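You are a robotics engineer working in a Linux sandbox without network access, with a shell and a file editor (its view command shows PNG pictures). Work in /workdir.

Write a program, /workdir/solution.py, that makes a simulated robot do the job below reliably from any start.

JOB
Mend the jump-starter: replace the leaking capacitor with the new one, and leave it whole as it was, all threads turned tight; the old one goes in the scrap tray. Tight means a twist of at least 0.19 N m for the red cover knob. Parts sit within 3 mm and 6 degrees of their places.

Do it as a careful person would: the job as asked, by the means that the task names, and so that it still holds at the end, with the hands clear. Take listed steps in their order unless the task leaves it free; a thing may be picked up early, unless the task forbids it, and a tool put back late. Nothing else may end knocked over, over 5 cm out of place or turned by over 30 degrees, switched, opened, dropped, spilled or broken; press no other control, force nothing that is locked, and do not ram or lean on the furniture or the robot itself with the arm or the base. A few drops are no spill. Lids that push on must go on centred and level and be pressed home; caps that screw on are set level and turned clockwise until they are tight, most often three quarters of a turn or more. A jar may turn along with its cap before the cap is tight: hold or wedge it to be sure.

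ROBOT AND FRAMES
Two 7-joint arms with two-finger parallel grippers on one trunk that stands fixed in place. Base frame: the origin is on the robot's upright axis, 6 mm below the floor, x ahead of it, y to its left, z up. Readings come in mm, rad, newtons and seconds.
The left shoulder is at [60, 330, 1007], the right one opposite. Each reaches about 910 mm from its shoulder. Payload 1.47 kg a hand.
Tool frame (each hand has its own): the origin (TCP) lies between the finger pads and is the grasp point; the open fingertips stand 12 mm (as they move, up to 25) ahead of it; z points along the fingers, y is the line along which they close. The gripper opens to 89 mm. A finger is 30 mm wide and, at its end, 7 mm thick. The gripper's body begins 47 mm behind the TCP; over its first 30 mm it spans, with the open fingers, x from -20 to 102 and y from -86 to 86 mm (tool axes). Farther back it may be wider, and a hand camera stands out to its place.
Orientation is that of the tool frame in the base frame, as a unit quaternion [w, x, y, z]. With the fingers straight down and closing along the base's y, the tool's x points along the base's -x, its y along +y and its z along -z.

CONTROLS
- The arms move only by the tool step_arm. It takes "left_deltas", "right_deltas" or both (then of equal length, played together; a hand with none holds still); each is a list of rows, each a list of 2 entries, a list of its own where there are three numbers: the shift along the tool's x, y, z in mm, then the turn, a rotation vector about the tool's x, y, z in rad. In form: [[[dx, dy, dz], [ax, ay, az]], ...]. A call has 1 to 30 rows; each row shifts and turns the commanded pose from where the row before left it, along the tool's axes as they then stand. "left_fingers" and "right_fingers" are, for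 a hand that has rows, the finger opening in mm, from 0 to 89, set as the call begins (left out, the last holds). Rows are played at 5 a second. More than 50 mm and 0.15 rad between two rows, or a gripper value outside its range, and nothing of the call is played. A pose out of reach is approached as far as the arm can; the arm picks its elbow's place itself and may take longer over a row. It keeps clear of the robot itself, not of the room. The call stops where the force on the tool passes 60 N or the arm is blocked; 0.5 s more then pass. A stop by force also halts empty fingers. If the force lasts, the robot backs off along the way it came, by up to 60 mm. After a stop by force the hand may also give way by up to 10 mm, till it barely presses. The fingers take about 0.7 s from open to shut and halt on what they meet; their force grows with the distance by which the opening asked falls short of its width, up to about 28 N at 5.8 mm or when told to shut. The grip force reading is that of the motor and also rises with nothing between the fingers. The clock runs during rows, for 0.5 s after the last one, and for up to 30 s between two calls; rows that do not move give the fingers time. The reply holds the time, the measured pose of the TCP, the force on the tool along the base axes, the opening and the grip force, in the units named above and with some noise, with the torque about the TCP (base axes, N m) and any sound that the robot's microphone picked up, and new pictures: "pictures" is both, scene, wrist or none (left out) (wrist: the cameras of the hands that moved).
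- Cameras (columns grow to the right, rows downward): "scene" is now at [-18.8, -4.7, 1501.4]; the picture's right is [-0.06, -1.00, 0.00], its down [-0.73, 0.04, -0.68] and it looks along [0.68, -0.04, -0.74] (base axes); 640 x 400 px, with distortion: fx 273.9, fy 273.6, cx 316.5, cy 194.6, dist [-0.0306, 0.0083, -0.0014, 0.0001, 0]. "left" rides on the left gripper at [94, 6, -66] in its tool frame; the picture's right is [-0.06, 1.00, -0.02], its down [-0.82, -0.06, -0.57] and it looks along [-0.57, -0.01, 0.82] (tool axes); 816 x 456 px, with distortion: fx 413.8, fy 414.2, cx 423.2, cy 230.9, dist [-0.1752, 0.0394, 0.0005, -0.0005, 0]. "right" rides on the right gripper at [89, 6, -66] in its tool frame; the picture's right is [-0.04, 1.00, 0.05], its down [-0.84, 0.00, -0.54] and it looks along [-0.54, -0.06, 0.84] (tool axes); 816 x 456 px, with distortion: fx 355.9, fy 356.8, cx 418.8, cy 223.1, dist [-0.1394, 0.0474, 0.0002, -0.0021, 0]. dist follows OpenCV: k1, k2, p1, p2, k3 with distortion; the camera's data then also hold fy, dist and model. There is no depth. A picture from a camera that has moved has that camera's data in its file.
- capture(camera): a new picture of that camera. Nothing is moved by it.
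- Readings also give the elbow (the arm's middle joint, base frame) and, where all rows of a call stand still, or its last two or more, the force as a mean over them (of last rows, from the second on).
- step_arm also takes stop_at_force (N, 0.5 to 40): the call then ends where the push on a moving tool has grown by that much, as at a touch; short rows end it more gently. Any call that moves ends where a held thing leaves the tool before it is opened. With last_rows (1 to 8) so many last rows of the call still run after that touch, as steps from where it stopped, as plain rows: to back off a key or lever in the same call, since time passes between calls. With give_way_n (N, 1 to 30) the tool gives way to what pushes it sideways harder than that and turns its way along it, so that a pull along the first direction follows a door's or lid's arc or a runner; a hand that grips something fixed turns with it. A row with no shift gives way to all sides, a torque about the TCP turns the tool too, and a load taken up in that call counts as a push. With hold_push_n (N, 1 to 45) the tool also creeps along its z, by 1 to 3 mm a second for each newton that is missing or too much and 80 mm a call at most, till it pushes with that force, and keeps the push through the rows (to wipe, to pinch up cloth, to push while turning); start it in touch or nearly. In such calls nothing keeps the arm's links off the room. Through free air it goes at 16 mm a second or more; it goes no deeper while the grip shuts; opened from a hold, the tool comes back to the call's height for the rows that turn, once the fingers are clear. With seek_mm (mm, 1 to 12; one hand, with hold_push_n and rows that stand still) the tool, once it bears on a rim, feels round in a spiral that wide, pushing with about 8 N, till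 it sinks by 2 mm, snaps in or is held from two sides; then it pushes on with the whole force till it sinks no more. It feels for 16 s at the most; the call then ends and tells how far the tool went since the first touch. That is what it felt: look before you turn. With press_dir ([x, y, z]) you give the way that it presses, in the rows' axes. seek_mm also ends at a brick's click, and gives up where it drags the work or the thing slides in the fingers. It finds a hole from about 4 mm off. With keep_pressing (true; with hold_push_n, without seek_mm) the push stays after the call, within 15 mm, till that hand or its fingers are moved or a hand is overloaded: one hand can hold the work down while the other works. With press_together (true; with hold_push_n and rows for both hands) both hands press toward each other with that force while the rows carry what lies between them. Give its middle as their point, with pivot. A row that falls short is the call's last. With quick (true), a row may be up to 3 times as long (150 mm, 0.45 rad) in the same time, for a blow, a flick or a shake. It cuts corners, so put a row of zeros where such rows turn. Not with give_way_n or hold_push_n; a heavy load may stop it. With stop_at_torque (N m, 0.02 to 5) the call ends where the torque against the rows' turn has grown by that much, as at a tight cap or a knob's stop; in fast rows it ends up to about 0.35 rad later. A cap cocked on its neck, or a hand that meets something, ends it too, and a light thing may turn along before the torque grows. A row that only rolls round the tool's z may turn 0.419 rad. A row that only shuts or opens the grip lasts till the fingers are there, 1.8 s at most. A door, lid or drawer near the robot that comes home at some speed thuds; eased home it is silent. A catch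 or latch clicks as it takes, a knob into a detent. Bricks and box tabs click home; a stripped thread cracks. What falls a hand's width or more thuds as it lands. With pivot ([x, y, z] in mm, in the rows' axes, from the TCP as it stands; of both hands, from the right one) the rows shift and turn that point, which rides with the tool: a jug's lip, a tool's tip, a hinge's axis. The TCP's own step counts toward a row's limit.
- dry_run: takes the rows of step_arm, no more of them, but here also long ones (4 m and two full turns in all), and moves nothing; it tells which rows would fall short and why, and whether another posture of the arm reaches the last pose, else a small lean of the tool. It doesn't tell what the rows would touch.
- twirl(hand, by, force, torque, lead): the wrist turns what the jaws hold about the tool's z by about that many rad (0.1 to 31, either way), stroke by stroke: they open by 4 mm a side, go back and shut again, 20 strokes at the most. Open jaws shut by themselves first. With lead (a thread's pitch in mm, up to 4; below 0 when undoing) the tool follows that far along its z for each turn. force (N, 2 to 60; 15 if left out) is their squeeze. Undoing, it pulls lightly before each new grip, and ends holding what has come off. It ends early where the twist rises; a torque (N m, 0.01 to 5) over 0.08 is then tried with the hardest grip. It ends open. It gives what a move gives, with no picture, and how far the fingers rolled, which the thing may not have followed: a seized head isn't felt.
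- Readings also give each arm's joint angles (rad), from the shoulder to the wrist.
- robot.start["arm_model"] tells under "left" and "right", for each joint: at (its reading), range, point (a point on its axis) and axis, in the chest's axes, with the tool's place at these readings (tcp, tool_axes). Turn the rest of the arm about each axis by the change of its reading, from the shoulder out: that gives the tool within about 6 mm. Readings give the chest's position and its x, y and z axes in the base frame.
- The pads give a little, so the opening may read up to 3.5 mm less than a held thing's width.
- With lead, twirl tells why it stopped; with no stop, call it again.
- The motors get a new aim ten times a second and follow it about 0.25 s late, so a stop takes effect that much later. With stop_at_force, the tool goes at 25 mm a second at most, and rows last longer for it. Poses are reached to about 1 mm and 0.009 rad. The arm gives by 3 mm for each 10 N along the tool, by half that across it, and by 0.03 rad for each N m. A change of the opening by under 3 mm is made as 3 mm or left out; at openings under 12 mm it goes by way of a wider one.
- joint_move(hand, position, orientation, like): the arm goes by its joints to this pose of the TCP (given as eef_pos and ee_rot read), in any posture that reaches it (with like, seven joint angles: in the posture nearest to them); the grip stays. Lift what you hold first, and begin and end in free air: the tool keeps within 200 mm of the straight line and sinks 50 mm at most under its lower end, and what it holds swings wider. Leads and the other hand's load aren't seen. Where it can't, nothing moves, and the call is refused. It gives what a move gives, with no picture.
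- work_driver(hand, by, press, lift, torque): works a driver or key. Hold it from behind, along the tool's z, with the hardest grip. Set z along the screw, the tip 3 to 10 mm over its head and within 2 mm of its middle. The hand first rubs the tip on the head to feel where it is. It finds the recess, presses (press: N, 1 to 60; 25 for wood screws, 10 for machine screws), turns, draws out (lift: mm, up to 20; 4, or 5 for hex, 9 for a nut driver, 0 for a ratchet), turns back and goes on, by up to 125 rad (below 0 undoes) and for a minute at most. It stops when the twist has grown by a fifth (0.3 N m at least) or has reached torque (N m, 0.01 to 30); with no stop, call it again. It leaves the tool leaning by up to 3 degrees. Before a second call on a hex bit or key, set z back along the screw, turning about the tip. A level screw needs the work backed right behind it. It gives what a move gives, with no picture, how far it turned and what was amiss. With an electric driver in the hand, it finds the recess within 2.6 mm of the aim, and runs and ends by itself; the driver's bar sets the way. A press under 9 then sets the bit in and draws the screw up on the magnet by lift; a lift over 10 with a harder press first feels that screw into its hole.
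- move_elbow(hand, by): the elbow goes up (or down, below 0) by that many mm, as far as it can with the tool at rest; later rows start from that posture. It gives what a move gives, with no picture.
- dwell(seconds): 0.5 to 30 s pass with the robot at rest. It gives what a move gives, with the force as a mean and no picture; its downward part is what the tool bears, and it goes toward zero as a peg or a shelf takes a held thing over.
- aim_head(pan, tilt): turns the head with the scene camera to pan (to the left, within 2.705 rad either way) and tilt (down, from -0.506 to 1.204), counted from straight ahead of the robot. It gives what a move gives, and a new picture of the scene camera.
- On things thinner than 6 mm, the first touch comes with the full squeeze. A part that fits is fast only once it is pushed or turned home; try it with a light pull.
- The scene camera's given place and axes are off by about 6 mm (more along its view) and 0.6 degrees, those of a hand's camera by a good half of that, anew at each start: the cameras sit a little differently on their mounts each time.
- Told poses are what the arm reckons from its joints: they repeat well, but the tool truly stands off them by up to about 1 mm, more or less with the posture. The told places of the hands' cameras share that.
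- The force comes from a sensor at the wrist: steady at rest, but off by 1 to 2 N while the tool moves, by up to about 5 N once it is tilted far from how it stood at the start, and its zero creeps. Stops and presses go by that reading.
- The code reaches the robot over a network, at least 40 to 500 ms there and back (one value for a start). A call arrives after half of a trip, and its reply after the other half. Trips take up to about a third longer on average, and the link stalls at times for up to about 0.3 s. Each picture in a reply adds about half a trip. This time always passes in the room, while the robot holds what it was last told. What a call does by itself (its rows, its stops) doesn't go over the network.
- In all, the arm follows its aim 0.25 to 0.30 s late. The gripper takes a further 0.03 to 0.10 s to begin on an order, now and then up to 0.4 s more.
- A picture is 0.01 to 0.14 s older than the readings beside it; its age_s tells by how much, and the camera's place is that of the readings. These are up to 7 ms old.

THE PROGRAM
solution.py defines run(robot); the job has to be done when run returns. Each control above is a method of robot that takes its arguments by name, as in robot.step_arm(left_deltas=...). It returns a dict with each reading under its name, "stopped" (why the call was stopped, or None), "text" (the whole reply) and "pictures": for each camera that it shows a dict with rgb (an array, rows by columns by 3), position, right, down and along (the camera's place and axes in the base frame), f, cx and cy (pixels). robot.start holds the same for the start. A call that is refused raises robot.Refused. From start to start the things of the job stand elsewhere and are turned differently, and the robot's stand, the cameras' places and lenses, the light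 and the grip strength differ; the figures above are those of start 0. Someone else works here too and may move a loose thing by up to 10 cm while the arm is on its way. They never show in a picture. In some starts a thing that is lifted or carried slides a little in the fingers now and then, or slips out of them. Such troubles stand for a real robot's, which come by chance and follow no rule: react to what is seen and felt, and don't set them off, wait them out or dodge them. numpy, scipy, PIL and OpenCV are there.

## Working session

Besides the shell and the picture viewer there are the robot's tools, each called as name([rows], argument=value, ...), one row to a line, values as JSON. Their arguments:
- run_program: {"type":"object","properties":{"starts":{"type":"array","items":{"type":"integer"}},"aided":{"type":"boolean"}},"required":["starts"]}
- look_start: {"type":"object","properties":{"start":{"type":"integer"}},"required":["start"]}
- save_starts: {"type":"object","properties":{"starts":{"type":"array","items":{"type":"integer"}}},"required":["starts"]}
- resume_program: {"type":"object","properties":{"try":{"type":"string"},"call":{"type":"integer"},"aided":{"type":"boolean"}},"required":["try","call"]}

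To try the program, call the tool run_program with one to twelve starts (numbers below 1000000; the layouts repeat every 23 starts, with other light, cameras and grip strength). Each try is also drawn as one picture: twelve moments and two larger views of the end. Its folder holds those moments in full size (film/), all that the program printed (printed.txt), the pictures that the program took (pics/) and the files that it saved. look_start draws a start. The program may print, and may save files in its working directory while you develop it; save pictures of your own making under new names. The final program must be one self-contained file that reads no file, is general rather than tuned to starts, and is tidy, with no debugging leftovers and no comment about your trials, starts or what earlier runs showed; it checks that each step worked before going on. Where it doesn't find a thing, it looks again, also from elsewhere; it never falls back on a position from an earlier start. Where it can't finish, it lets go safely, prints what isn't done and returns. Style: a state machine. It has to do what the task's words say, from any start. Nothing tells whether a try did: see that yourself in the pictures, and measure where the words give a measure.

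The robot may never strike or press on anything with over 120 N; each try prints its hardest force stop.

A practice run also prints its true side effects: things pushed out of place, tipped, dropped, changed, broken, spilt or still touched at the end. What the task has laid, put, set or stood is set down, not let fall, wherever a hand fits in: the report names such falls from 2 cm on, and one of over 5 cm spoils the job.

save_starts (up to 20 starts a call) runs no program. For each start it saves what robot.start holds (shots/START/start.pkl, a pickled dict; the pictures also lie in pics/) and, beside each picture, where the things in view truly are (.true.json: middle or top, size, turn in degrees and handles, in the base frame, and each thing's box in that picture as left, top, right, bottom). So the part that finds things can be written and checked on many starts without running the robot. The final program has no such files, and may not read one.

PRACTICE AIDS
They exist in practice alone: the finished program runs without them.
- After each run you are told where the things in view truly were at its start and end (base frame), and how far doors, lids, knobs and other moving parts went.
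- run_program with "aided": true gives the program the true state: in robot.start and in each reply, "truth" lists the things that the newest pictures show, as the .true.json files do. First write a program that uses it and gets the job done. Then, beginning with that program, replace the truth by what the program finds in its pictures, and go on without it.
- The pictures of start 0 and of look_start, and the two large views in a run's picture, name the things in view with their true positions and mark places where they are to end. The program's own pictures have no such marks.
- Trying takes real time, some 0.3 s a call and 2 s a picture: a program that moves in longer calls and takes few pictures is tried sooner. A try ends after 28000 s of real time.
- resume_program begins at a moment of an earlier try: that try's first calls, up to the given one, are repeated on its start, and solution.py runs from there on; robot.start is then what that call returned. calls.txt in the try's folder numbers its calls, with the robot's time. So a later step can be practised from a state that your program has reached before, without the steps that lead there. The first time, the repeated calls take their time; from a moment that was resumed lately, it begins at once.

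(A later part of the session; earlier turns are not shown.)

run_program(starts=[47,50,53,66], aided=true)

```text
start 47: the program ran to its end; ended at 36 s after 17 calls; force stops 0; side effects: none; picture: runs/017_start47/film.png
truly, at the start (base frame, mm): capacitor middle [804.0, 196.0, 770.0], turned 20.0 degrees; black cover middle [703.0, 151.0, 801.0], turned -76.0 degrees; red cover knob middle [687.0, 216.0, 829.0], turned -76.0 degrees; red cover knob middle [720.0, 86.0, 829.0], turned -76.0 degrees; jump scrap top [689.0, -44.0, 744.0], turned -73.0 degrees; boxed cell middle [605.0, -167.0, 758.0], turned -76.0 degrees; scrap tray middle [689.0, -44.0, 755.0], turned -73.0 degrees; card pack middle [739.0, -158.0, 753.0], turned -132.0 degrees; shipping label middle [733.0, -331.0, 816.0], turned -85.0 degrees; jump-starter case middle [702.0, 151.0, 786.0], turned -76.0 degrees; label feeder middle [766.0, -328.0, 778.0], turned -85.0 degrees
truly, at the end (base frame, mm): capacitor middle [804.0, 196.0, 770.0], turned 20.0 degrees; black cover middle [703.0, 151.0, 801.0], turned -76.0 degrees; red cover knob middle [687.0, 216.0, 829.0], turned -76.0 degrees; red cover knob middle [720.0, 86.0, 829.0], turned -76.0 degrees; jump scrap top [689.0, -44.0, 744.0], turned -73.0 degrees; jump-starter case middle [702.0, 151.0, 786.0], turned -76.0 degrees; scrap tray middle [689.0, -44.0, 755.0], turned -73.0 degrees; boxed cell middle [605.0, -167.0, 758.0], turned -76.0 degrees; card pack middle [739.0, -158.0, 753.0], turned -132.0 degrees; leaflet middle [1003.0, 102.0, 873.0], turned -92.0 degrees
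truly, parts that move: shipping box front bottom flap turns from 90 (shut) to 0 (open) degrees: 0 at the start, 0 to 0 on the way, 0 at the end; shipping box left bottom flap turns from 90 (shut) to 0 (open) degrees: 0 at the start, 0 to 0 on the way, 0 at the end; shipping box back bottom flap turns from 90 (shut) to 0 (open) degrees: 0 at the start, 0 to 0 on the way, 0 at the end; shipping box right bottom flap turns from 90 (shut) to 0 (open) degrees: -0 at the start, -0 to -0 on the way, -0 at the end; shipping box left wall turns from 90 (shut) to 0 (open) degrees: 2 at the start, 2 to 2 on the way, 2 at the end; shipping box back wall turns from 90 (shut) to 0 (open) degrees: 178 at the start, 178 to 178 on the way, 178 at the end

start 50: the program ran to its end; ended at 593 s after 210 calls; force stops 0; side effects: jump cover is still touched; picture: runs/017_start50/film.png
truly, at the start (base frame, mm): capacitor middle [691.0, 232.0, 781.0], turned -123.0 degrees; black cover middle [707.0, 45.0, 814.0], turned -85.0 degrees; red cover knob middle [701.0, 117.0, 844.0], turned -85.0 degrees; red cover knob middle [714.0, -28.0, 844.0], turned -85.0 degrees; jump scrap top [652.0, -130.0, 752.0], turned -86.0 degrees; boxed cell middle [589.0, -259.0, 767.0], turned -130.0 degrees; scrap tray middle [652.0, -130.0, 763.0], turned -86.0 degrees; card pack middle [676.0, -293.0, 760.0], turned -131.0 degrees; jump-starter case middle [706.0, 44.0, 798.0], turned -85.0 degrees
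truly, at the end (base frame, mm): capacitor middle [702.0, 89.0, 799.0], turned 124.0 degrees; capacitor middle [706.0, 44.0, 799.0], turned -85.0 degrees; capacitor middle [710.0, 0.0, 799.0], turned -85.0 degrees; black cover middle [709.0, 37.0, 828.0], turned -84.0 degrees; red cover knob middle [631.0, 183.0, 756.0], turned 26.0 degrees; red cover knob middle [571.0, 177.0, 756.0], turned -75.0 degrees; leaking capacitor middle [652.0, -130.0, 784.0], turned -38.0 degrees; jump scrap top [652.0, -130.0, 752.0], turned -86.0 degrees; jump-starter case middle [705.0, 44.0, 798.0], turned -85.0 degrees; shipping label middle [678.0, -460.0, 823.0], turned -90.0 degrees; scrap tray middle [652.0, -130.0, 763.0], turned -86.0 degrees; leaflet middle [931.0, 32.0, 881.0], turned -93.0 degrees; label feeder middle [711.0, -460.0, 786.0], turned -90.0 degrees; boxed cell middle [589.0, -259.0, 767.0], turned -130.0 degrees; card pack middle [676.0, -293.0, 760.0], turned -131.0 degrees; shipping box left bottom flap middle [605.0, -601.0, 757.0], turned to 0.0 degrees (shut 90.0, open 0.0)
truly, parts that move: shipping box left bottom flap turns from 90 (shut) to 0 (open) degrees: 0 at the start, 0 to 0 on the way, 0 at the end; shipping box front bottom flap turns from 90 (shut) to 0 (open) degrees: 0 at the start, 0 to 0 on the way, 0 at the end; shipping box left wall turns from 90 (shut) to 0 (open) degrees: 2 at the start, 2 to 2 on the way, 2 at the end; shipping box back bottom flap turns from 90 (shut) to 0 (open) degrees: 0 at the start, 0 to 0 on the way, 0 at the end; shipping box left top flap turns from 90 (shut) to 0 (open) degrees: 0 at the start, 0 to 0 on the way, 0 at the end; shipping box right bottom flap turns from 90 (shut) to 0 (open) degrees: -0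 at the start, -0 to -0 on the way, -0 at the end

start 53: the program ran to its end; ended at 634 s after 251 calls; force stops 0; side effects: jump knob0 is still touched; picture: runs/017_start53/film.png
truly, at the start (base frame, mm): capacitor middle [664.0, 132.0, 765.0], turned -129.0 degrees; black cover middle [668.0, -33.0, 799.0], turned -87.0 degrees; red cover knob middle [664.0, 43.0, 831.0], turned -87.0 degrees; red cover knob middle [672.0, -109.0, 831.0], turned -87.0 degrees; jump scrap top [641.0, -224.0, 735.0], turned -104.0 degrees; scrap tray middle [641.0, -224.0, 746.0], turned -104.0 degrees; boxed cell middle [564.0, -391.0, 775.0], turned -20.0 degrees; jump-starter case middle [667.0, -33.0, 782.0], turned -87.0 degrees; card pack middle [703.0, -373.0, 743.0], turned -148.0 degrees
truly, at the end (base frame, mm): black cover middle [668.0, -33.0, 799.0], turned -86.0 degrees; red cover knob middle [664.0, 54.0, 838.0], turned -97.0 degrees; red cover knob middle [537.0, -173.0, 739.0], turned -115.0 degrees; leaking capacitor middle [640.0, -227.0, 769.0], turned -78.0 degrees; jump scrap top [641.0, -224.0, 735.0], turned -104.0 degrees; jump-starter case middle [667.0, -33.0, 782.0], turned -87.0 degrees; boxed cell middle [564.0, -391.0, 775.0], turned -20.0 degrees; leaflet middle [879.0, -35.0, 864.0], turned -82.0 degrees; shipping label middle [676.0, -532.0, 806.0], turned -89.0 degrees; label feeder middle [709.0, -532.0, 769.0], turned -89.0 degrees; card pack middle [703.0, -373.0, 743.0], turned -148.0 degrees; scrap tray middle [641.0, -224.0, 746.0], turned -104.0 degrees; shipping box left bottom flap middle [683.0, -698.0, 739.0], turned to 0.0 degrees (shut 90.0, open 0.0); shipping box front bottom flap middle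 [663.0, -721.0, 733.0], turned to 0.0 degrees (shut 90.0, open 0.0); shipping box left wall middle [751.0, -745.0, 739.0], turned to 2.0 degrees (shut 90.0, open 0.0)
truly, parts that move: shipping box left bottom flap turns from 90 (shut) to 0 (open) degrees: 0 at the start, 0 to 0 on the way, 0 at the end; shipping box front bottom flap turns from 90 (shut) to 0 (open) degrees: 0 at the start, 0 to 0 on the way, 0 at the end; shipping box left wall turns from 90 (shut) to 0 (open) degrees: 2 at the start, 2 to 2 on the way, 2 at the end

start 66: the program ran to its end; ended at 312 s after 109 calls; force stops 0; side effects: jump case was pushed out of place; jump knob1 is still touched; picture: runs/017_start66/film.png
truly, at the start (base frame, mm): capacitor middle [553.0, 125.0, 775.0], turned 20.0 degrees; black cover middle [693.0, 158.0, 811.0], turned -90.0 degrees; red cover knob middle [693.0, 236.0, 843.0], turned -90.0 degrees; red cover knob middle [692.0, 81.0, 843.0], turned -90.0 degrees; jump scrap top [667.0, -47.0, 745.0], turned -87.0 degrees; boxed cell middle [583.0, -204.0, 759.0], turned -103.0 degrees; scrap tray middle [667.0, -47.0, 755.0], turned -87.0 degrees; card pack middle [669.0, -195.0, 753.0], turned -99.0 degrees
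truly, at the end (base frame, mm): capacitor middle [543.0, 133.0, 775.0], turned 22.0 degrees; black cover middle [633.0, 129.0, 821.0], turned -127.0 degrees; red cover knob middle [692.0, 312.0, 749.0], turned 13.0 degrees; red cover knob middle [590.0, 69.0, 865.0], turned -132.0 degrees; jump scrap top [667.0, -47.0, 745.0], turned -87.0 degrees; jump-starter case middle [630.0, 129.0, 804.0], turned -127.0 degrees; scrap tray middle [667.0, -47.0, 755.0], turned -87.0 degrees; shipping label middle [703.0, -363.0, 816.0], turned -87.0 degrees; label feeder middle [735.0, -361.0, 778.0], turned -87.0 degrees; shipping box left bottom flap middle [664.0, -573.0, 749.0], turned to 0.0 degrees (shut 90.0, open 0.0); boxed cell middle [583.0, -204.0, 759.0], turned -103.0 degrees; card pack middle [669.0, -195.0, 753.0], turned -99.0 degrees; shipping box front bottom flap middle [669.0, -603.0, 743.0], turned to 0.0 degrees (shut 90.0, open 0.0); shipping box left wall middle [744.0, -550.0, 749.0], turned to 2.0 degrees (shut 90.0, open 0.0); shipping box middle [752.0, -579.0, 743.0], turned -74.0 degrees; shipping box left top flap middle [823.0, -527.0, 749.0], turned to 0.0 degrees (shut 90.0, open 0.0)
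truly, parts that move: shipping box left bottom flap turns from 90 (shut) to 0 (open) degrees: 0 at the start, 0 to 0 on the way, 0 at the end; shipping box front bottom flap turns from 90 (shut) to 0 (open) degrees: 0 at the start, 0 to 0 on the way, 0 at the end; shipping box left wall turns from 90 (shut) to 0 (open) degrees: 2 at the start, 2 to 2 on the way, 2 at the end; shipping box left top flap turns from 90 (shut) to 0 (open) degrees: 0 at the start, 0 to 0 on the way, 0 at the end; shipping box back bottom flap turns from 90 (shut) to 0 (open) degrees: 0 at the start, 0 to 0 on the way, 0 at the end; shipping box front top flap turns from 90 (shut) to 0 (open) degrees: 0 at the start, 0 to 0 on the way, 0 at the end
```

```bash
cd /workdir && tail -8 runs/017_start47/log.txt | cut -c1-250; echo; grep -n "" runs/017_start66/log.txt | sed -n '50,200p' | cut -c1-170
```

```text
15 r t34 travel/survey [635.8 95.9 902.7] h116.2 l11.8 e[17.8 10.6 -4.3] F[0.5 -0.3 -0.2] tw0.84 g 88.8
     | right hand out of reach, approached as far as the arm can: row 11 (row 11: the arm is stretched; short by 1.0 mm and 0.052 rad)
16 r t35 travel/survey [634.3 95.9 902.4] h116.8 l11.8 e[16.3 10.6 -4.6] F[0.4 -0.3 -0.1] tw0.57 g 88.8
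     | right hand out of reach, approached as far as the arm can: row 2 (row 2: the arm is stretched; short by 2.0 mm and 0.105 rad)
17 r t36 travel/survey [631.2 93.8 902.7] h120.1 l10.6 e[13.2 8.5 -4.2] F[0.6 -0.1 0.0] tw1.10 g 88.8
     | right hand out of reach, approached as far as the arm can: row 1 (row 1: the arm is stretched; short by 1.0 mm and 0.052 rad)
survey: the right arm was held up: out of reach
not done

50:   support 1.00 case
51:   CASE [693.2 159.8 739.3] 89.88 s1.148 err [-0.0 1.8] yaw -0.1 z -1.7 tilt 0
52:   support 0.93 None
53:34 l t72 travel/remove_knob [693.2 237.7 873.7] h-128.3 l-0.1 e[-0.1 -0.1 -1.3] F[0.3 -0.3 -0.1] tw0.02 g 46.1
54:35 l t74 reach/straddle/remove_knob [693.3 237.7 874.0] h-128.0 l-0.1 e[0.0 -0.1 -1.0] F[0.6 -0.4 -0.1] tw0.03 g 46.1
55:36 l t75 ease/straddle/remove_knob [692.9 237.6 848.8] h-128.0 l-0.1 e[-0.4 -0.2 -1.4] F[0.3 -0.4 0.2] tw0.02 g 46.1
56:37 l t76 reach/straddle/remove_knob [693.1 237.5 849.2] h-128.0 l-0.1 e[-0.2 -0.3 -1.0] F[0.4 -0.2 0.4] tw0.02 g 46.1
57:38 l t78 reach/straddle/remove_knob [693.3 237.6 850.4] h-128.0 l-0.1 e[0.0 -0.2 0.2] F[0.3 0.0 0.3] tw0.01 g 46.1
58:39 l t82 stroke_and_tug/remove_knob [693.0 237.8 851.4] h111.8 l0.2 e[-0.3 -0.0 -1.5] F[1.0 -0.2 -4.7] tw0.04 g 29.5
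59:40 l t89 swing_back/remove_knob [692.9 238.5 851.7] h-112.4 l-0.2 e[-0.4 0.6 0.8] F[0.5 0.0 0.5] tw0.05 g 45.6
60:41 l t90 swing_back/remove_knob [693.2 238.5 851.3] h-128.0 l-0.2 e[-0.1 0.7 0.4] F[0.5 -0.2 0.1] tw0.04 g 45.6
61:42 l t94 stroke_and_tug/remove_knob [693.1 237.5 852.0] h111.5 l0.0 e[-0.2 -0.3 -1.6] F[1.5 -2.3 -3.2] tw0.03 g 29.5
62:43 l t102 swing_back/remove_knob [693.3 238.1 851.9] h-112.6 l-0.2 e[-0.0 0.2 0.3] F[0.1 -0.1 -0.1] tw0.01 g 45.6
63:44 l t103 swing_back/remove_knob [693.4 238.3 851.0] h-128.6 l-0.4 e[0.1 0.5 -0.6] F[0.7 0.0 0.1] tw0.07 g 45.6
64:45 l t107 stroke_and_tug/remove_knob [693.0 237.0 853.3] h111.8 l-0.1 e[-0.3 -0.8 -0.9] F[1.6 -2.2 -1.6] tw0.05 g 29.5
65:46 l t108 remove_knob [692.8 237.3 853.3] h111.8 l0.0 e[-0.5 -0.5 -10.9] F[-1.8 -0.8 -0.1] tw0.01 g 29.5
66:     | stopped in row 3 (left hand): touch
67:47 l t116 swing_back/remove_knob [693.8 238.7 853.1] h-112.2 l-0.3 e[0.5 0.9 0.9] F[0.1 -0.2 -0.1] tw0.03 g 45.6
68:48 l t117 swing_back/remove_knob [693.5 239.2 853.7] h-128.4 l-0.2 e[0.2 1.3 1.5] F[0.0 -0.1 0.0] tw0.01 g 45.6
69:49 l t122 stroke_and_tug/remove_knob [693.6 236.1 854.4] h111.8 l0.0 e[0.3 -1.7 -0.5] F[-1.9 -2.1 -1.6] tw-0.01 g 29.5
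70:50 l t123 remove_knob [693.4 236.1 854.4] h111.9 l-0.2 e[0.1 -1.8 -10.5] F[-0.4 -0.2 -0.6] tw0.06 g 29.5
71:     | stopped in row 2 (left hand): touch
72:51 l t130 swing_back/remove_knob [692.6 237.8 853.0] h-104.2 l-0.4 e[-0.7 -0.0 0.1] F[0.0 0.2 -0.1] tw0.00 g 45.6
73:52 l t132 swing_back/remove_knob [692.6 237.5 852.2] h-128.4 l-0.3 e[-0.7 -0.4 -0.7] F[0.4 0.0 -0.1] tw0.04 g 45.6
74:53 l t136 stroke_and_tug/remove_knob [692.6 238.1 853.4] h112.0 l0.1 e[-0.7 0.3 -2.2] F[-2.4 2.5 -0.6] tw0.11 g 29.5
75:54 l t137 remove_knob [692.8 238.1 853.4] h112.0 l0.2 e[-0.5 0.3 -12.2] F[1.1 1.1 0.1] tw0.08 g 29.5
76:     | stopped in row 2 (left hand): touch
77:55 l t144 swing_back/remove_knob [693.5 237.4 853.2] h-112.7 l0.2 e[0.2 -0.4 -0.4] F[0.2 -0.5 0.2] tw-0.01 g 45.6
78:56 l t145 swing_back/remove_knob [693.7 237.2 853.5] h-128.8 l0.2 e[0.4 -0.6 -0.1] F[0.5 -0.4 -0.2] tw-0.02 g 45.6
79:57 l t149 stroke_and_tug/remove_knob [692.9 238.2 854.3] h111.6 l0.1 e[-0.4 0.4 -1.9] F[-1.9 1.4 -2.5] tw0.05 g 29.5
80:58 l t156 swing_back/remove_knob [694.0 237.1 854.6] h-112.7 l-0.1 e[0.7 -0.7 0.4] F[0.3 -0.4 -0.1] tw0.02 g 45.6
81:59 l t157 swing_back/remove_knob [693.6 237.0 854.1] h-128.6 l-0.1 e[0.3 -0.8 -0.1] F[0.3 -0.2 -0.2] tw0.02 g 45.6
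82:60 l t162 stroke_and_tug/remove_knob [693.1 238.3 855.4] h111.8 l-0.1 e[-0.2 0.4 -1.5] F[-0.6 2.4 -2.5] tw0.03 g 29.3
83:61 l t168 swing_back/remove_knob [693.3 237.2 854.9] h-112.6 l0.1 e[0.0 -0.6 -0.0] F[0.0 -0.3 -0.1] tw-0.02 g 45.6
84:62 l t170 swing_back/remove_knob [694.0 236.9 855.4] h-128.6 l-0.2 e[0.6 -0.9 0.5] F[0.2 -0.7 0.0] tw0.05 g 45.6
85:63 l t174 stroke_and_tug/remove_knob [693.1 238.4 857.4] h111.9 l0.2 e[-0.3 0.6 -0.2] F[0.3 2.2 -0.5] tw0.10 g 29.3
86:64 l t176 remove_knob [694.0 236.8 867.7] h111.5 l0.0 e[0.6 -1.0 0.1] F[0.2 -0.5 -0.6] tw-0.01 g 29.3
87:65 l t178 rise/travel/set_down [693.3 236.9 878.0] h111.5 l0.0 e[-0.1 -0.9 -0.4] F[0.1 -0.2 -0.6] tw-0.01 g 29.3
88:66 l t180 travel/set_down/park [691.9 313.4 878.4] h89.7 l0.0 e[0.9 -1.6 -0.0] F[0.3 -0.5 -0.2] tw0.03 g 29.3
89:67 l t186 set_down/park/remove_knob [692.1 313.7 764.2] h89.7 l0.0 e[1.1 -1.3 0.1] F[0.3 -0.6 -0.2] tw0.02 g 29.3
90:68 l t188 touch_down/set_down/park [691.9 314.4 756.1] h89.7 l0.0 e[0.9 -0.6 6.0] F[0.3 -0.6 0.2] tw0.03 g 29.3
91:     | stopped in row 9 (left hand): touch
92:69 l t189 set_fingers/let_go/set_down [691.9 314.4 756.1] h89.7 l0.0 e[0.0 0.0 0.0] F[-0.1 -0.4 -0.1] tw0.02 g 45.6
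93:70 l t192 rise/let_go/set_down [691.9 314.0 874.2] h89.7 l-0.0 e[-0.0 -0.4 -0.8] F[0.2 -0.8 -0.4] tw-0.05 g 45.1
94:== STATE remove_knob
95:71 l t194 set_fingers/view_case/sight_knob [692.1 313.9 874.6] h89.7 l-0.0 e[0.2 -0.5 -0.4] F[0.2 -0.4 0.0] tw-0.02 g 88.3
96:72 l t200 travel/look_at/view_case [693.0 127.0 904.6] h-90.2 l0.1 e[-0.0 -0.3 0.1] F[0.3 -0.6 -0.1] tw-0.04 g 88.3
97:73 PIC left look_at/view_case/sight_knob
98:   search 0.97 red [693.2 161.6 739.3] moved [0.0 1.8]
99:   support 0.99 case
100:   CASE [692.9 161.0 739.3] 89.76 s1.148 err [-0.3 2.0] yaw -0.2 z -1.7 tilt 0
101:   support 1.00 None
102:74 l t202 travel/remove_knob [692.4 82.3 875.1] h-141.7 l0.1 e[-0.2 -0.6 0.1] F[0.4 -0.4 -0.1] tw-0.01 g 46.1
103:75 l t204 reach/straddle/remove_knob [692.4 82.6 875.1] h-141.5 l0.2 e[-0.2 -0.3 0.1] F[0.4 -0.5 -0.2] tw-0.02 g 46.1
104:76 l t205 ease/straddle/remove_knob [692.2 82.6 850.1] h-141.5 l0.2 e[-0.4 -0.3 -0.1] F[0.3 -0.6 0.3] tw-0.04 g 46.1
105:77 l t206 reach/straddle/remove_knob [692.3 82.6 850.3] h-141.5 l0.2 e[-0.3 -0.3 0.1] F[0.2 -0.4 0.0] tw-0.02 g 46.1
106:78 l t208 reach/straddle/remove_knob [693.2 83.0 850.0] h-141.5 l0.2 e[0.6 0.1 -0.2] F[0.3 -0.7 0.1] tw0.00 g 46.1
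107:79 l t209 reach/straddle/remove_knob [692.3 83.3 850.2] h-141.5 l-0.3 e[-0.3 0.4 -0.0] F[0.4 -0.5 0.2] tw0.04 g 46.1
108:80 l t213 stroke_and_tug/remove_knob [692.4 82.9 851.3] h98.9 l0.3 e[-0.2 -0.1 -1.6] F[1.3 -1.5 -3.8] tw0.12 g 29.5
109:81 l t221 swing_back/remove_knob [692.4 83.0 850.8] h-125.1 l-0.2 e[-0.2 0.1 -0.1] F[0.2 -0.5 0.0] tw0.04 g 45.6
110:82 l t223 swing_back/remove_knob [692.1 83.4 850.6] h-141.4 l-0.2 e[-0.6 0.4 -0.3] F[0.1 -0.5 0.2] tw0.04 g 45.6
111:83 l t227 stroke_and_tug/remove_knob [692.1 82.9 851.8] h99.0 l0.1 e[-0.5 -0.0 -1.8] F[2.3 -3.5 -1.2] tw-0.14 g 29.5
112:84 l t228 remove_knob [691.0 82.6 851.8] h99.2 l0.1 e[-1.6 -0.3 -11.8] F[-2.9 -1.9 0.0] tw-0.19 g 29.5
113:     | stopped in row 3 (left hand): touch
114:85 l t235 swing_back/remove_knob [693.5 83.9 851.6] h-110.6 l-0.2 e[0.9 0.9 0.0] F[0.3 -0.4 0.1] tw0.05 g 45.6
115:86 l t236 swing_back/remove_knob [693.7 83.6 851.7] h-141.7 l-0.6 e[1.0 0.7 0.1] F[0.1 -0.6 0.4] tw0.11 g 45.6
116:87 l t241 stroke_and_tug/remove_knob [691.8 79.9 852.6] h97.9 l0.1 e[-0.8 -3.0 -1.6] F[-1.8 -2.8 -1.8] tw0.21 g 29.5
117:88 l t248 swing_back/remove_knob [693.3 84.5 852.4] h-125.6 l-0.5 e[0.7 1.5 0.2] F[0.2 -0.4 0.3] tw0.07 g 45.6
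118:89 l t249 swing_back/remove_knob [693.7 84.1 852.9] h-141.6 l-0.5 e[1.1 1.2 0.7] F[0.2 -0.5 0.2] tw0.07 g 45.6
119:90 l t253 stroke_and_tug/remove_knob [691.8 79.0 853.6] h97.9 l-0.0 e[-0.8 -3.9 -1.3] F[1.9 -5.5 -1.1] tw0.21 g 29.3
120:91 l t255 remove_knob [691.2 79.1 853.7] h97.9 l-0.2 e[-1.4 -3.9 -11.2] F[0.7 -2.5 -2.8] tw-0.10 g 29.3
121:     | stopped in row 4 (left hand): touch
122:92 l t262 swing_back/remove_knob [692.6 83.4 854.8] h-117.6 l0.2 e[-0.0 0.5 1.9] F[0.4 -0.6 0.0] tw-0.01 g 45.1
123:93 l t264 swing_back/remove_knob [692.7 84.5 854.4] h-141.2 l0.1 e[0.1 1.5 1.5] F[0.1 -0.7 0.2] tw-0.00 g 45.1
124:94 l t268 stroke_and_tug/remove_knob [691.6 79.7 855.9] h98.6 l-0.4 e[-1.1 -3.2 0.3] F[-1.6 -3.6 -0.7] tw0.34 g 29.3
125:95 l t269 remove_knob [691.3 79.8 855.7] h98.8 l-0.6 e[-1.4 -3.2 -9.9] F[0.0 -1.3 -1.3] tw0.12 g 29.3
126:     | stopped in row 4 (left hand): touch
127:96 l t276 swing_back/remove_knob [692.3 83.2 854.1] h-117.3 l-0.2 e[-0.3 0.3 0.5] F[0.7 -0.6 0.3] tw0.02 g 45.1
128:97 l t278 swing_back/remove_knob [692.2 83.8 853.9] h-141.5 l0.0 e[-0.5 0.9 0.3] F[0.6 -0.8 -0.1] tw-0.01 g 45.1
129:98 l t282 stroke_and_tug/remove_knob [692.5 80.3 855.3] h98.8 l-0.2 e[-0.1 -2.6 -0.9] F[2.1 -4.6 -1.7] tw-0.03 g 29.3
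130:99 l t283 remove_knob [691.6 80.3 855.7] h99.1 l-0.3 e[-1.0 -2.6 -10.5] F[0.8 -3.7 -2.7] tw-0.05 g 29.3
131:     | stopped in row 4 (left hand): touch
132:100 l t290 swing_back/remove_knob [693.2 86.4 855.5] h-125.7 l-0.4 e[0.6 3.5 1.3] F[-0.1 -0.4 0.0] tw-0.00 g 45.1
133:101 l t292 swing_back/remove_knob [692.7 86.0 855.3] h-141.9 l-0.1 e[0.1 3.0 1.1] F[0.5 -0.5 0.1] tw0.04 g 45.1
134:102 l t296 stroke_and_tug/remove_knob [690.9 77.4 858.7] h97.7 l-0.4 e[-1.7 -5.5 1.8] F[-0.6 -10.1 -0.5] tw0.32 g 29.3
135:103 l t297 remove_knob [691.1 82.0 865.0] h97.9 l-0.1 e[-1.5 -1.0 -1.9] F[-0.4 -5.4 -4.0] tw-0.34 g 29.3
136:104 l t299 rise/travel/set_down [692.9 88.9 874.9] h98.3 l0.4 e[0.3 5.9 -3.5] F[-0.2 1.4 -9.1] tw0.12 g 29.3
137:105 l t306 travel/set_down/park [610.2 73.9 881.0] h-137.3 l-0.7 e[15.2 4.9 2.6] F[0.1 -0.1 -6.9] tw0.04 g 29.3
138:106 l t308 travel/set_down/park [595.7 72.8 879.6] h-176.7 l-0.1 e[0.7 3.8 1.2] F[0.8 -0.4 -8.3] tw0.11 g 29.3
139:107 l t309 set_down/park/remove_knob [594.6 71.3 877.3] h-176.6 l-0.0 e[-0.4 2.3 113.2] F[-0.9 -1.1 -6.8] tw-0.05 g 29.3
140:     | stopped in row 3 (left hand): touch
141:108 l t311 touch_down/set_down/park [594.6 71.8 877.7] h-176.4 l0.2 e[-0.4 2.8 127.6] F[-0.6 -1.2 -7.0] tw0.01 g 29.3
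142:     | stopped in row 4 (left hand): touch
143:109 l t312 touch_down/set_down/park [594.9 71.8 878.0] h-176.6 l0.2 e[-0.1 2.8 127.9] F[-1.1 -2.0 -6.4] tw-0.03 g 29.3
144:     | stopped in row 3 (left hand): touch
145:remove_knob: the right knob finds no footing
146:not done
```

```bash
cd /workdir && awk '/STATE remove_cover/{f=1} f' runs/017_start50/log.txt | cut -c1-160
```

```text
== STATE remove_cover
115 l t395 set_fingers/view_case/take_out [570.7 176.7 879.9] h28.6 l20.1 e[-0.0 0.1 -0.4] F[0.0 0.1 0.4] tw-0.40 g 88.8
116 l t399 travel/look_at/view_case [702.4 52.0 882.3] h-84.8 l0.3 e[-0.7 -0.5 -1.0] F[0.1 0.3 0.1] tw0.01 g 88.8
117 PIC left look_at/view_case/take_out
   search 0.97 dark [707.5 42.0 747.4] moved [0.0 -2.4]
   support 0.97 case
   CASE [706.6 44.2 747.4] 94.78 s1.073 err [0.4 0.1] yaw -0.2 z -0.6 tilt 0
118 l t401 travel/take_out/remove_cover [706.7 43.9 876.0] h-85.0 l4.1 e[0.0 -0.2 -0.8] F[-0.2 0.2 0.6] tw0.16 g 68.8
119 l t403 reach/straddle/take_out [706.8 43.9 876.2] h-85.0 l4.1 e[0.1 -0.2 -0.6] F[-0.3 0.3 0.5] tw0.24 g 68.8
120 l t406 ease/straddle/take_out [706.3 44.1 819.0] h-85.0 l4.0 e[-0.4 -0.0 -0.6] F[0.4 0.3 0.7] tw-0.36 g 68.8
121 l t407 reach/straddle/take_out [706.4 44.0 819.4] h-85.0 l4.1 e[-0.3 -0.1 -0.2] F[0.5 0.2 0.6] tw-0.46 g 68.8
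122 l t409 set_fingers/take_hold/take_out [706.7 44.0 819.7] h-85.5 l4.1 e[0.0 -0.1 0.1] F[0.0 -0.1 0.6] tw0.02 g 52.8
   HOLD -0.1 29.5
123 l t412 ease/take_out/remove_cover [706.3 44.2 878.7] h-85.5 l4.0 e[-0.4 0.1 -0.9] F[0.3 0.7 -0.8] tw-0.31 g 52.8
124 l t414 rise/travel/set_down [705.7 44.1 891.5] h-85.4 l4.0 e[-0.9 -0.0 -1.5] F[-0.1 0.2 -0.6] tw0.10 g 52.8
125 l t420 travel/set_down/park [600.3 45.4 893.3] h94.5 l4.0 e[-0.7 0.2 0.3] F[0.5 0.0 -0.3] tw0.43 g 52.8
126 l t425 set_down/park/remove_cover [600.1 45.3 785.6] h94.5 l4.0 e[-0.9 0.1 -0.3] F[-0.2 0.0 -0.1] tw-0.17 g 52.8
127 l t428 touch_down/set_down/park [600.4 44.9 777.1] h94.5 l4.0 e[-0.6 -0.3 5.2] F[0.3 0.0 0.4] tw0.28 g 52.8
     | stopped in row 9 (left hand): touch
128 l t429 set_fingers/let_go/set_down [600.6 44.7 777.1] h94.5 l3.9 e[0.2 -0.1 -0.0] F[0.2 -0.1 0.3] tw0.16 g 68.8
129 l t431 rise/let_go/set_down [601.1 45.3 877.5] h94.4 l3.9 e[0.7 0.5 0.7] F[0.3 0.3 0.2] tw0.26 g 68.8
== STATE find_leak
130 l t432 set_fingers/view_case/find_leak [600.5 45.3 876.7] h94.5 l3.9 e[0.1 0.5 -0.1] F[0.6 0.2 0.1] tw0.53 g 88.8
131 l t434 travel/look_at/view_case [692.9 45.1 906.1] h94.9 l0.0 e[0.3 0.9 -0.3] F[0.1 0.5 0.6] tw0.02 g 88.8
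132 PIC left look_at/view_case/find_leak
   search 0.89 None [706.6 44.2 747.4] moved [0.0 0.0]
   support 0.99 case
   CASE [706.6 44.3 747.4] 94.78 s1.073 err [0.4 0.2] yaw -0.2 z -0.6 tilt 0
   STAIN 1.00 [41.0 -0.0 17.0]
   STAIN -0.89 [-0.8 -0.2 17.0]
   STAIN -1.00 [-42.5 -0.1 17.0]
== STATE scrap_capacitor
133 l t436 set_fingers/view_case/take_out [692.8 44.9 906.1] h94.9 l0.0 e[0.2 0.7 -0.3] F[0.0 0.3 0.4] tw0.01 g 88.8
134 l t442 travel/look_at/view_case [704.3 70.6 875.6] h-85.1 l-0.1 e[-0.1 0.6 -0.2] F[0.1 0.0 0.4] tw-0.01 g 88.8
135 PIC left look_at/view_case/take_out
   search 1.00 None [706.6 44.3 747.4] moved [0.0 0.0]
   support 0.98 case
   CASE [706.6 43.8 747.4] 94.76 s1.073 err [0.4 -0.3] yaw -0.2 z -0.6 tilt 0
136 l t444 travel/take_out/scrap_capacitor [702.9 87.1 877.3] h-85.0 l12.2 e[-0.0 -0.6 -1.4] F[-0.6 0.7 0.3] tw1.47 g 51.6
137 l t446 reach/straddle/take_out [703.2 88.6 878.9] h-85.0 l12.2 e[0.3 0.9 0.2] F[-0.3 0.5 0.3] tw0.71 g 51.6
138 l t448 reach/straddle/take_out [703.0 87.0 878.5] h-85.0 l12.2 e[0.1 -0.7 -0.2] F[-0.2 0.5 0.5] tw0.43 g 51.6
139 l t451 ease/straddle/take_out [702.6 87.3 813.6] h-85.1 l12.1 e[-0.3 -0.4 -0.5] F[0.1 0.2 0.5] tw-0.33 g 51.6
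140 l t453 reach/straddle/take_out [702.6 87.3 813.8] h-85.1 l12.1 e[-0.3 -0.4 -0.3] F[0.1 0.2 0.4] tw-0.33 g 51.6
141 l t454 reach/straddle/take_out [702.6 87.4 813.7] h-85.5 l12.1 e[-0.4 -0.3 -0.4] F[0.1 0.3 0.2] tw-0.31 g 51.6
142 l t456 reach/straddle/take_out [703.8 88.2 814.2] h-85.2 l11.6 e[0.9 0.5 0.1] F[-0.4 0.2 0.3] tw0.96 g 51.6
143 l t457 reach/straddle/take_out [702.4 87.4 814.3] h-85.2 l12.1 e[-0.5 -0.3 0.2] F[-0.4 0.7 0.4] tw0.87 g 51.6
144 l t459 set_fingers/take_hold/take_out [702.4 87.4 814.3] h-85.2 l12.1 e[-0.5 -0.3 0.2] F[-0.6 0.7 0.7] tw1.38 g 35.2
   HOLD -0.2 48.6
145 l t461 ease/take_out/scrap_capacitor [702.3 87.6 842.6] h-85.2 l12.1 e[-0.6 -0.1 0.9] F[-0.3 0.9 -1.4] tw0.54 g 35.2
146 l t462 rise/travel/look_at [701.9 87.6 912.3] h-85.2 l12.1 e[-1.0 -0.1 0.1] F[-0.3 0.1 -1.6] tw0.76 g 35.2
147 l t465 travel/look_at/scrap_capacitor [651.0 -130.4 911.8] h-38.0 l12.1 e[-1.2 -0.4 -0.4] F[-0.1 0.3 -1.4] tw-0.47 g 35.2
148 PIC left look_at/scrap_capacitor
   search 0.97 red [654.4 -130.8 747.4] moved [1.2 0.0]
   PART scrap tray [653.5 -130.7 747.4] err [1.5 -0.7] yaw 0.1 z -0.6 tilt 0
149 l t467 travel/set_down/scrap_capacitor [652.4 -130.9 912.2] h-38.0 l12.1 e[-1.2 -0.1 0.0] F[-0.1 0.5 -1.5] tw-0.87 g 35.2
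150 l t472 set_down/scrap_capacitor [652.8 -130.8 808.8] h-38.0 l12.1 e[-0.8 0.0 -0.3] F[-0.5 0.7 -1.1] tw-0.62 g 35.2
151 l t475 touch_down/set_down/scrap_capacitor [652.9 -130.8 800.0] h-38.0 l12.1 e[-0.7 0.0 4.9] F[-0.1 0.2 0.6] tw-0.26 g 35.2
     | stopped in row 10 (left hand): touch
152 l t476 set_fingers/let_go/set_down [652.9 -130.8 800.0] h-38.0 l12.1 e[0.0 0.0 0.0] F[-0.1 0.4 0.3] tw-0.67 g 51.6
153 l t478 rise/let_go/set_down [652.3 -130.9 878.3] h-38.2 l11.8 e[-0.6 -0.1 -0.4] F[-0.6 0.7 0.0] tw-0.52 g 51.6
== STATE fit_capacitor
154 l t479 set_fingers/pick_up/fetch [652.7 -131.2 878.5] h-38.2 l12.0 e[-0.3 -0.3 -0.2] F[-0.5 0.3 0.4] tw0.17 g 51.6
155 l t482 travel/look_at/pick_up [681.3 233.0 876.6] h0.1 l0.2 e[-0.8 0.2 0.8] F[0.2 0.3 0.3] tw-0.01 g 51.6
156 PIC left look_at/pick_up/fetch
   search 0.91 teal [690.4 231.6 747.4] moved [-1.8 -1.2]
   PART new capacitor [691.0 231.8 747.4] err [-0.0 -0.2] yaw -56.0 z -0.6 tilt 0
157 l t484 travel/pick_up/fetch [689.7 231.2 877.0] h0.8 l0.3 e[-1.3 -0.6 1.2] F[0.3 0.4 0.7] tw-0.02 g 51.6
158 l t486 ease/pick_up/fetch [690.0 231.2 836.9] h0.8 l0.3 e[-1.0 -0.6 0.8] F[0.1 0.6 0.2] tw-0.05 g 51.6
159 PIC left pick_up/fetch/put_in
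   search 0.91 teal [690.4 232.4 747.4] moved [-0.6 0.6]
   PART new capacitor [690.8 231.9 747.4] err [-0.2 -0.1] yaw -55.8 z -0.6 tilt 0
160 l t488 reach/straddle/pick_up [690.0 231.3 837.1] h1.3 l0.3 e[-0.8 -0.6 1.0] F[0.0 0.5 0.2] tw-0.05 g 51.6
161 l t490 reach/straddle/pick_up [690.7 232.3 836.3] h1.3 l-0.2 e[-0.1 0.4 0.2] F[0.1 0.3 0.1] tw0.01 g 51.6
162 l t492 ease/straddle/pick_up [690.5 232.7 792.0] h1.3 l-0.3 e[-0.3 0.8 -1.0] F[0.2 0.0 0.7] tw0.00 g 51.6
163 l t494 reach/straddle/pick_up [690.6 232.6 792.5] h1.3 l-0.2 e[-0.2 0.7 -0.5] F[0.2 0.1 0.6] tw0.01 g 51.6
164 l t495 reach/straddle/pick_up [691.0 231.5 793.7] h1.3 l-0.2 e[0.2 -0.4 0.7] F[0.3 0.3 0.6] tw0.01 g 51.6
165 l t496 reach/straddle/pick_up [690.4 231.9 792.8] h1.3 l0.3 e[-0.4 0.0 -0.2] F[0.6 0.4 0.1] tw-0.08 g 51.6
166 l t498 reach/straddle/pick_up [691.0 231.6 792.6] h1.4 l-0.2 e[0.1 -0.3 -0.4] F[0.1 0.4 0.0] tw0.01 g 51.6
167 l t500 set_fingers/take_hold/pick_up [690.8 231.6 792.5] h1.4 l-0.3 e[0.0 -0.3 -0.5] F[0.1 0.2 -0.1] tw0.00 g 35.2
   HOLD -0.0 45.1
168 l t502 rise/travel/put_in [691.0 231.7 908.3] h1.4 l-0.3 e[0.2 -0.2 -0.3] F[0.4 0.4 -1.4] tw0.02 g 35.2
169 l t506 travel/put_in/fit_capacitor [702.8 87.3 908.3] h-110.7 l-0.1 e[-0.1 -0.3 -0.3] F[0.5 0.4 -1.4] tw0.02 g 35.2
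170 PIC left put_in/fit_capacitor
   search 0.94 None [705.4 45.0 747.4] moved [-1.2 1.2]
   support 1.00 case
   CASE [706.3 43.3 747.4] 94.65 s1.073 err [0.1 -0.8] yaw -0.4 z -0.6 tilt 0
171 l t510 ease/put_in/fit_capacitor [702.5 87.1 839.5] h-110.6 l-0.1 e[-0.2 0.0 -0.8] F[0.2 0.5 -1.1] tw0.01 g 35.2
172 l t511 reach/put_in/fit_capacitor [702.5 86.9 839.7] h-110.6 l-0.1 e[-0.2 -0.2 -0.6] F[0.4 0.6 -1.5] tw0.02 g 35.2
173 l t513 reach/put_in/fit_capacitor [702.5 86.9 839.7] h-110.6 l-0.1 e[-0.2 -0.2 -0.6] F[0.5 0.6 -1.4] tw0.04 g 35.2
174 l t514 reach/put_in/fit_capacitor [703.0 87.4 840.8] h-110.6 l0.1 e[0.3 0.3 0.5] F[0.2 0.7 -1.5] tw-0.09 g 35.2
175 l t516 reach/put_in/fit_capacitor [703.0 87.5 840.3] h-110.6 l-0.0 e[0.3 0.4 -0.0] F[0.3 0.5 -1.4] tw0.04 g 35.2
176 l t517 put_in/fit_capacitor [702.9 88.3 832.1] h-110.6 l-0.1 e[0.3 1.2 1.4] F[-0.1 2.3 1.4] tw0.15 g 35.2
177 l t519 touch_down/put_in/fit_capacitor [703.2 88.5 830.7] h-110.6 l-0.2 e[0.5 1.4 25.0] F[0.9 2.4 -2.3] tw0.30 g 35.2
     | stopped in row 3 (left hand): touch
178 l t521 touch_down/put_in/fit_capacitor [702.8 88.3 828.0] h-110.5 l-0.3 e[0.1 1.2 22.3] F[-0.5 3.5 -1.5] tw-0.08 g 35.2
     | stopped in row 6 (left hand): touch
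179 l t523 touch_down/put_in/fit_capacitor [702.7 88.3 824.9] h-110.9 l-0.3 e[0.0 1.2 19.2] F[-0.3 3.0 -1.9] tw-0.12 g 35.2
     | stopped in row 5 (left hand): touch
180 l t524 touch_down/put_in/fit_capacitor [702.7 88.5 823.8] h-110.9 l-0.2 e[0.1 1.4 18.1] F[-0.5 3.5 -1.7] tw-0.17 g 35.2
     | stopped in row 4 (left hand): touch
181 l t526 touch_down/put_in/fit_capacitor [702.9 88.6 822.8] h-110.8 l-0.1 e[0.2 1.5 17.1] F[-0.8 3.6 -1.4] tw-0.09 g 35.2
     | stopped in row 5 (left hand): touch
182 l t534 put_in/fit_capacitor [700.8 88.6 810.9] h-112.6 l-0.0 e[-2.1 -0.0 -11.9] F[-0.6 1.4 -1.0] tw-0.34 g 35.2
     | the left tool went since the first touch: [-2.3, 0.4, 0.3]
     | stopped in row 5 (left hand): it sank and bears again, or is held from two sides; the commanded pose is now the measured one
183 l t536 touch_down/put_in/fit_capacitor [701.6 89.4 810.4] h-112.4 l-0.0 e[0.8 0.8 4.7] F[-0.1 0.7 -1.1] tw0.00 g 35.2
     | stopped in row 5 (left hand): touch
184 l t537 set_fingers/let_go/put_in [701.7 89.5 810.5] h-112.4 l-0.0 e[0.1 0.1 0.1] F[0.0 0.9 0.7] tw-0.01 g 51.6
185 l t539 rise/let_go/put_in [701.3 89.1 875.7] h-112.4 l-0.0 e[-0.3 -0.3 -0.1] F[0.3 0.5 -0.1] tw-0.01 g 51.6
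186 l t540 set_fingers/view_case/fit_capacitor [701.4 88.9 876.5] h-112.4 l-0.0 e[-0.2 -0.5 0.7] F[0.0 0.4 0.4] tw0.00 g 88.4
187 l t542 travel/look_at/view_case [697.5 53.5 906.6] h-112.4 l-0.1 e[-0.2 -0.6 0.2] F[0.3 0.9 0.7] tw-0.01 g 88.4
188 PIC left look_at/view_case/fit_capacitor
   search 1.00 None [705.7 44.5 747.4] moved [-0.6 1.2]
   support 1.00 case
   CASE [705.5 44.5 747.4] 95.33 s1.073 err [-0.7 0.4] yaw 0.3 z -0.6 tilt 0
   search 0.59 teal [702.0 88.9 765.6] moved [0.6 0.6]
   support 1.00 top
== STATE fit_cover
189 l t544 set_fingers/pick_up/fetch [697.5 53.5 906.5] h-112.4 l-0.0 e[-0.2 -0.6 0.1] F[0.2 1.0 0.6] tw0.00 g 88.4
190 l t550 travel/look_at/pick_up [600.6 43.7 884.0] h94.9 l4.0 e[-0.5 0.0 0.5] F[0.2 0.4 0.3] tw0.20 g 88.4
191 PIC left look_at/pick_up/fetch
   search 0.81 dark [601.6 32.4 747.4] moved [0.6 -12.6]
   PART cover [601.7 33.7 747.4] err [0.7 -11.3] yaw -0.5 z -0.6 tilt 0
192 l t552 travel/pick_up/fetch [601.8 33.4 876.9] h94.2 l4.0 e[0.2 -0.3 0.1] F[0.4 0.6 0.6] tw0.40 g 68.4
193 l t555 ease/pick_up/fetch [601.2 33.4 819.1] h94.2 l4.0 e[-0.4 -0.3 0.3] F[0.5 0.7 0.5] tw0.49 g 68.4
194 l t556 reach/straddle/pick_up [601.2 33.5 819.2] h94.2 l4.0 e[-0.4 -0.2 0.4] F[0.4 0.7 0.5] tw0.40 g 68.4
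195 l t559 ease/straddle/pick_up [601.4 33.8 777.1] h94.2 l4.0 e[-0.2 0.1 0.3] F[0.4 0.5 0.7] tw0.39 g 68.4
196 l t560 reach/straddle/pick_up [601.4 33.8 777.1] h94.2 l4.0 e[-0.2 0.1 0.3] F[0.5 0.4 0.7] tw0.47 g 68.4
197 l t562 set_fingers/take_hold/pick_up [601.4 33.7 777.2] h94.2 l4.1 e[-0.2 0.0 0.4] F[0.2 0.2 1.2] tw0.22 g 52.8
   HOLD -0.0 29.8
198 l t564 rise/travel/put_in [601.3 33.2 894.0] h94.2 l3.9 e[-0.3 -0.4 0.7] F[0.4 0.4 0.0] tw0.37 g 52.8
199 l t570 travel/put_in/fit_cover [705.4 44.4 893.6] h-84.7 l4.1 e[-0.1 -0.1 0.3] F[-0.2 0.5 -0.4] tw0.14 g 52.8
200 l t571 ease/put_in/fit_cover [705.4 44.3 882.6] h-84.6 l4.1 e[-0.1 -0.1 0.6] F[-0.1 0.8 -0.1] tw0.03 g 52.8
201 l t573 reach/put_in/fit_cover [705.3 44.1 882.4] h-84.6 l4.1 e[-0.2 -0.3 0.4] F[0.0 0.7 -0.3] tw-0.05 g 52.8
202 l t574 reach/put_in/fit_cover [705.3 44.1 882.5] h-84.6 l4.1 e[-0.2 -0.3 0.5] F[0.0 0.6 -0.2] tw-0.05 g 52.8
203 l t575 reach/put_in/fit_cover [705.2 45.0 881.4] h-84.6 l4.1 e[-0.3 0.6 -0.6] F[-0.1 0.7 -0.3] tw0.02 g 52.8
204 l t576 reach/put_in/fit_cover [706.4 44.2 882.0] h-84.6 l4.1 e[0.9 -0.2 -0.0] F[-0.1 0.6 -0.1] tw0.04 g 52.8
205 l t578 put_in/fit_cover [706.3 44.3 875.5] h-84.6 l3.7 e[0.8 -0.2 35.5] F[0.4 0.5 0.9] tw-0.39 g 52.8
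     | stopped in row 5 (left hand): touch
206 l t580 touch_down/put_in/fit_cover [706.1 44.5 875.3] h-84.7 l3.6 e[0.7 0.1 60.3] F[0.4 0.9 1.1] tw-0.47 g 52.8
     | stopped in row 5 (left hand): touch
207 l t582 touch_down/put_in/fit_cover [706.1 44.6 875.5] h-84.6 l3.7 e[0.6 0.1 60.5] F[-0.2 0.7 0.4] tw0.11 g 52.8
     | stopped in row 5 (left hand): touch
208 l t589 put_in/fit_cover [707.4 47.4 834.0] h-84.0 l4.3 e[1.4 2.9 -41.5] F[-0.9 1.4 0.9] tw0.97 g 52.8
     | the left tool went since the first touch: [1.4, 3.5, -41.1]
     | stopped in row 5 (left hand): it sank and bears again, or is held from two sides; the commanded pose is now the measured one
209 l t591 touch_down/put_in/fit_cover [707.8 47.6 834.0] h-84.2 l4.4 e[0.4 0.1 19.0] F[-0.3 0.9 0.9] tw0.16 g 52.8
     | stopped in row 4 (left hand): touch
210 l t592 touch_down/put_in/fit_cover [708.1 47.6 834.0] h-84.2 l4.4 e[0.7 0.1 19.0] F[0.4 0.8 1.3] tw-0.45 g 52.8
     | stopped in row 4 (left hand): touch
fit_cover: the cover does not go home
not done
```

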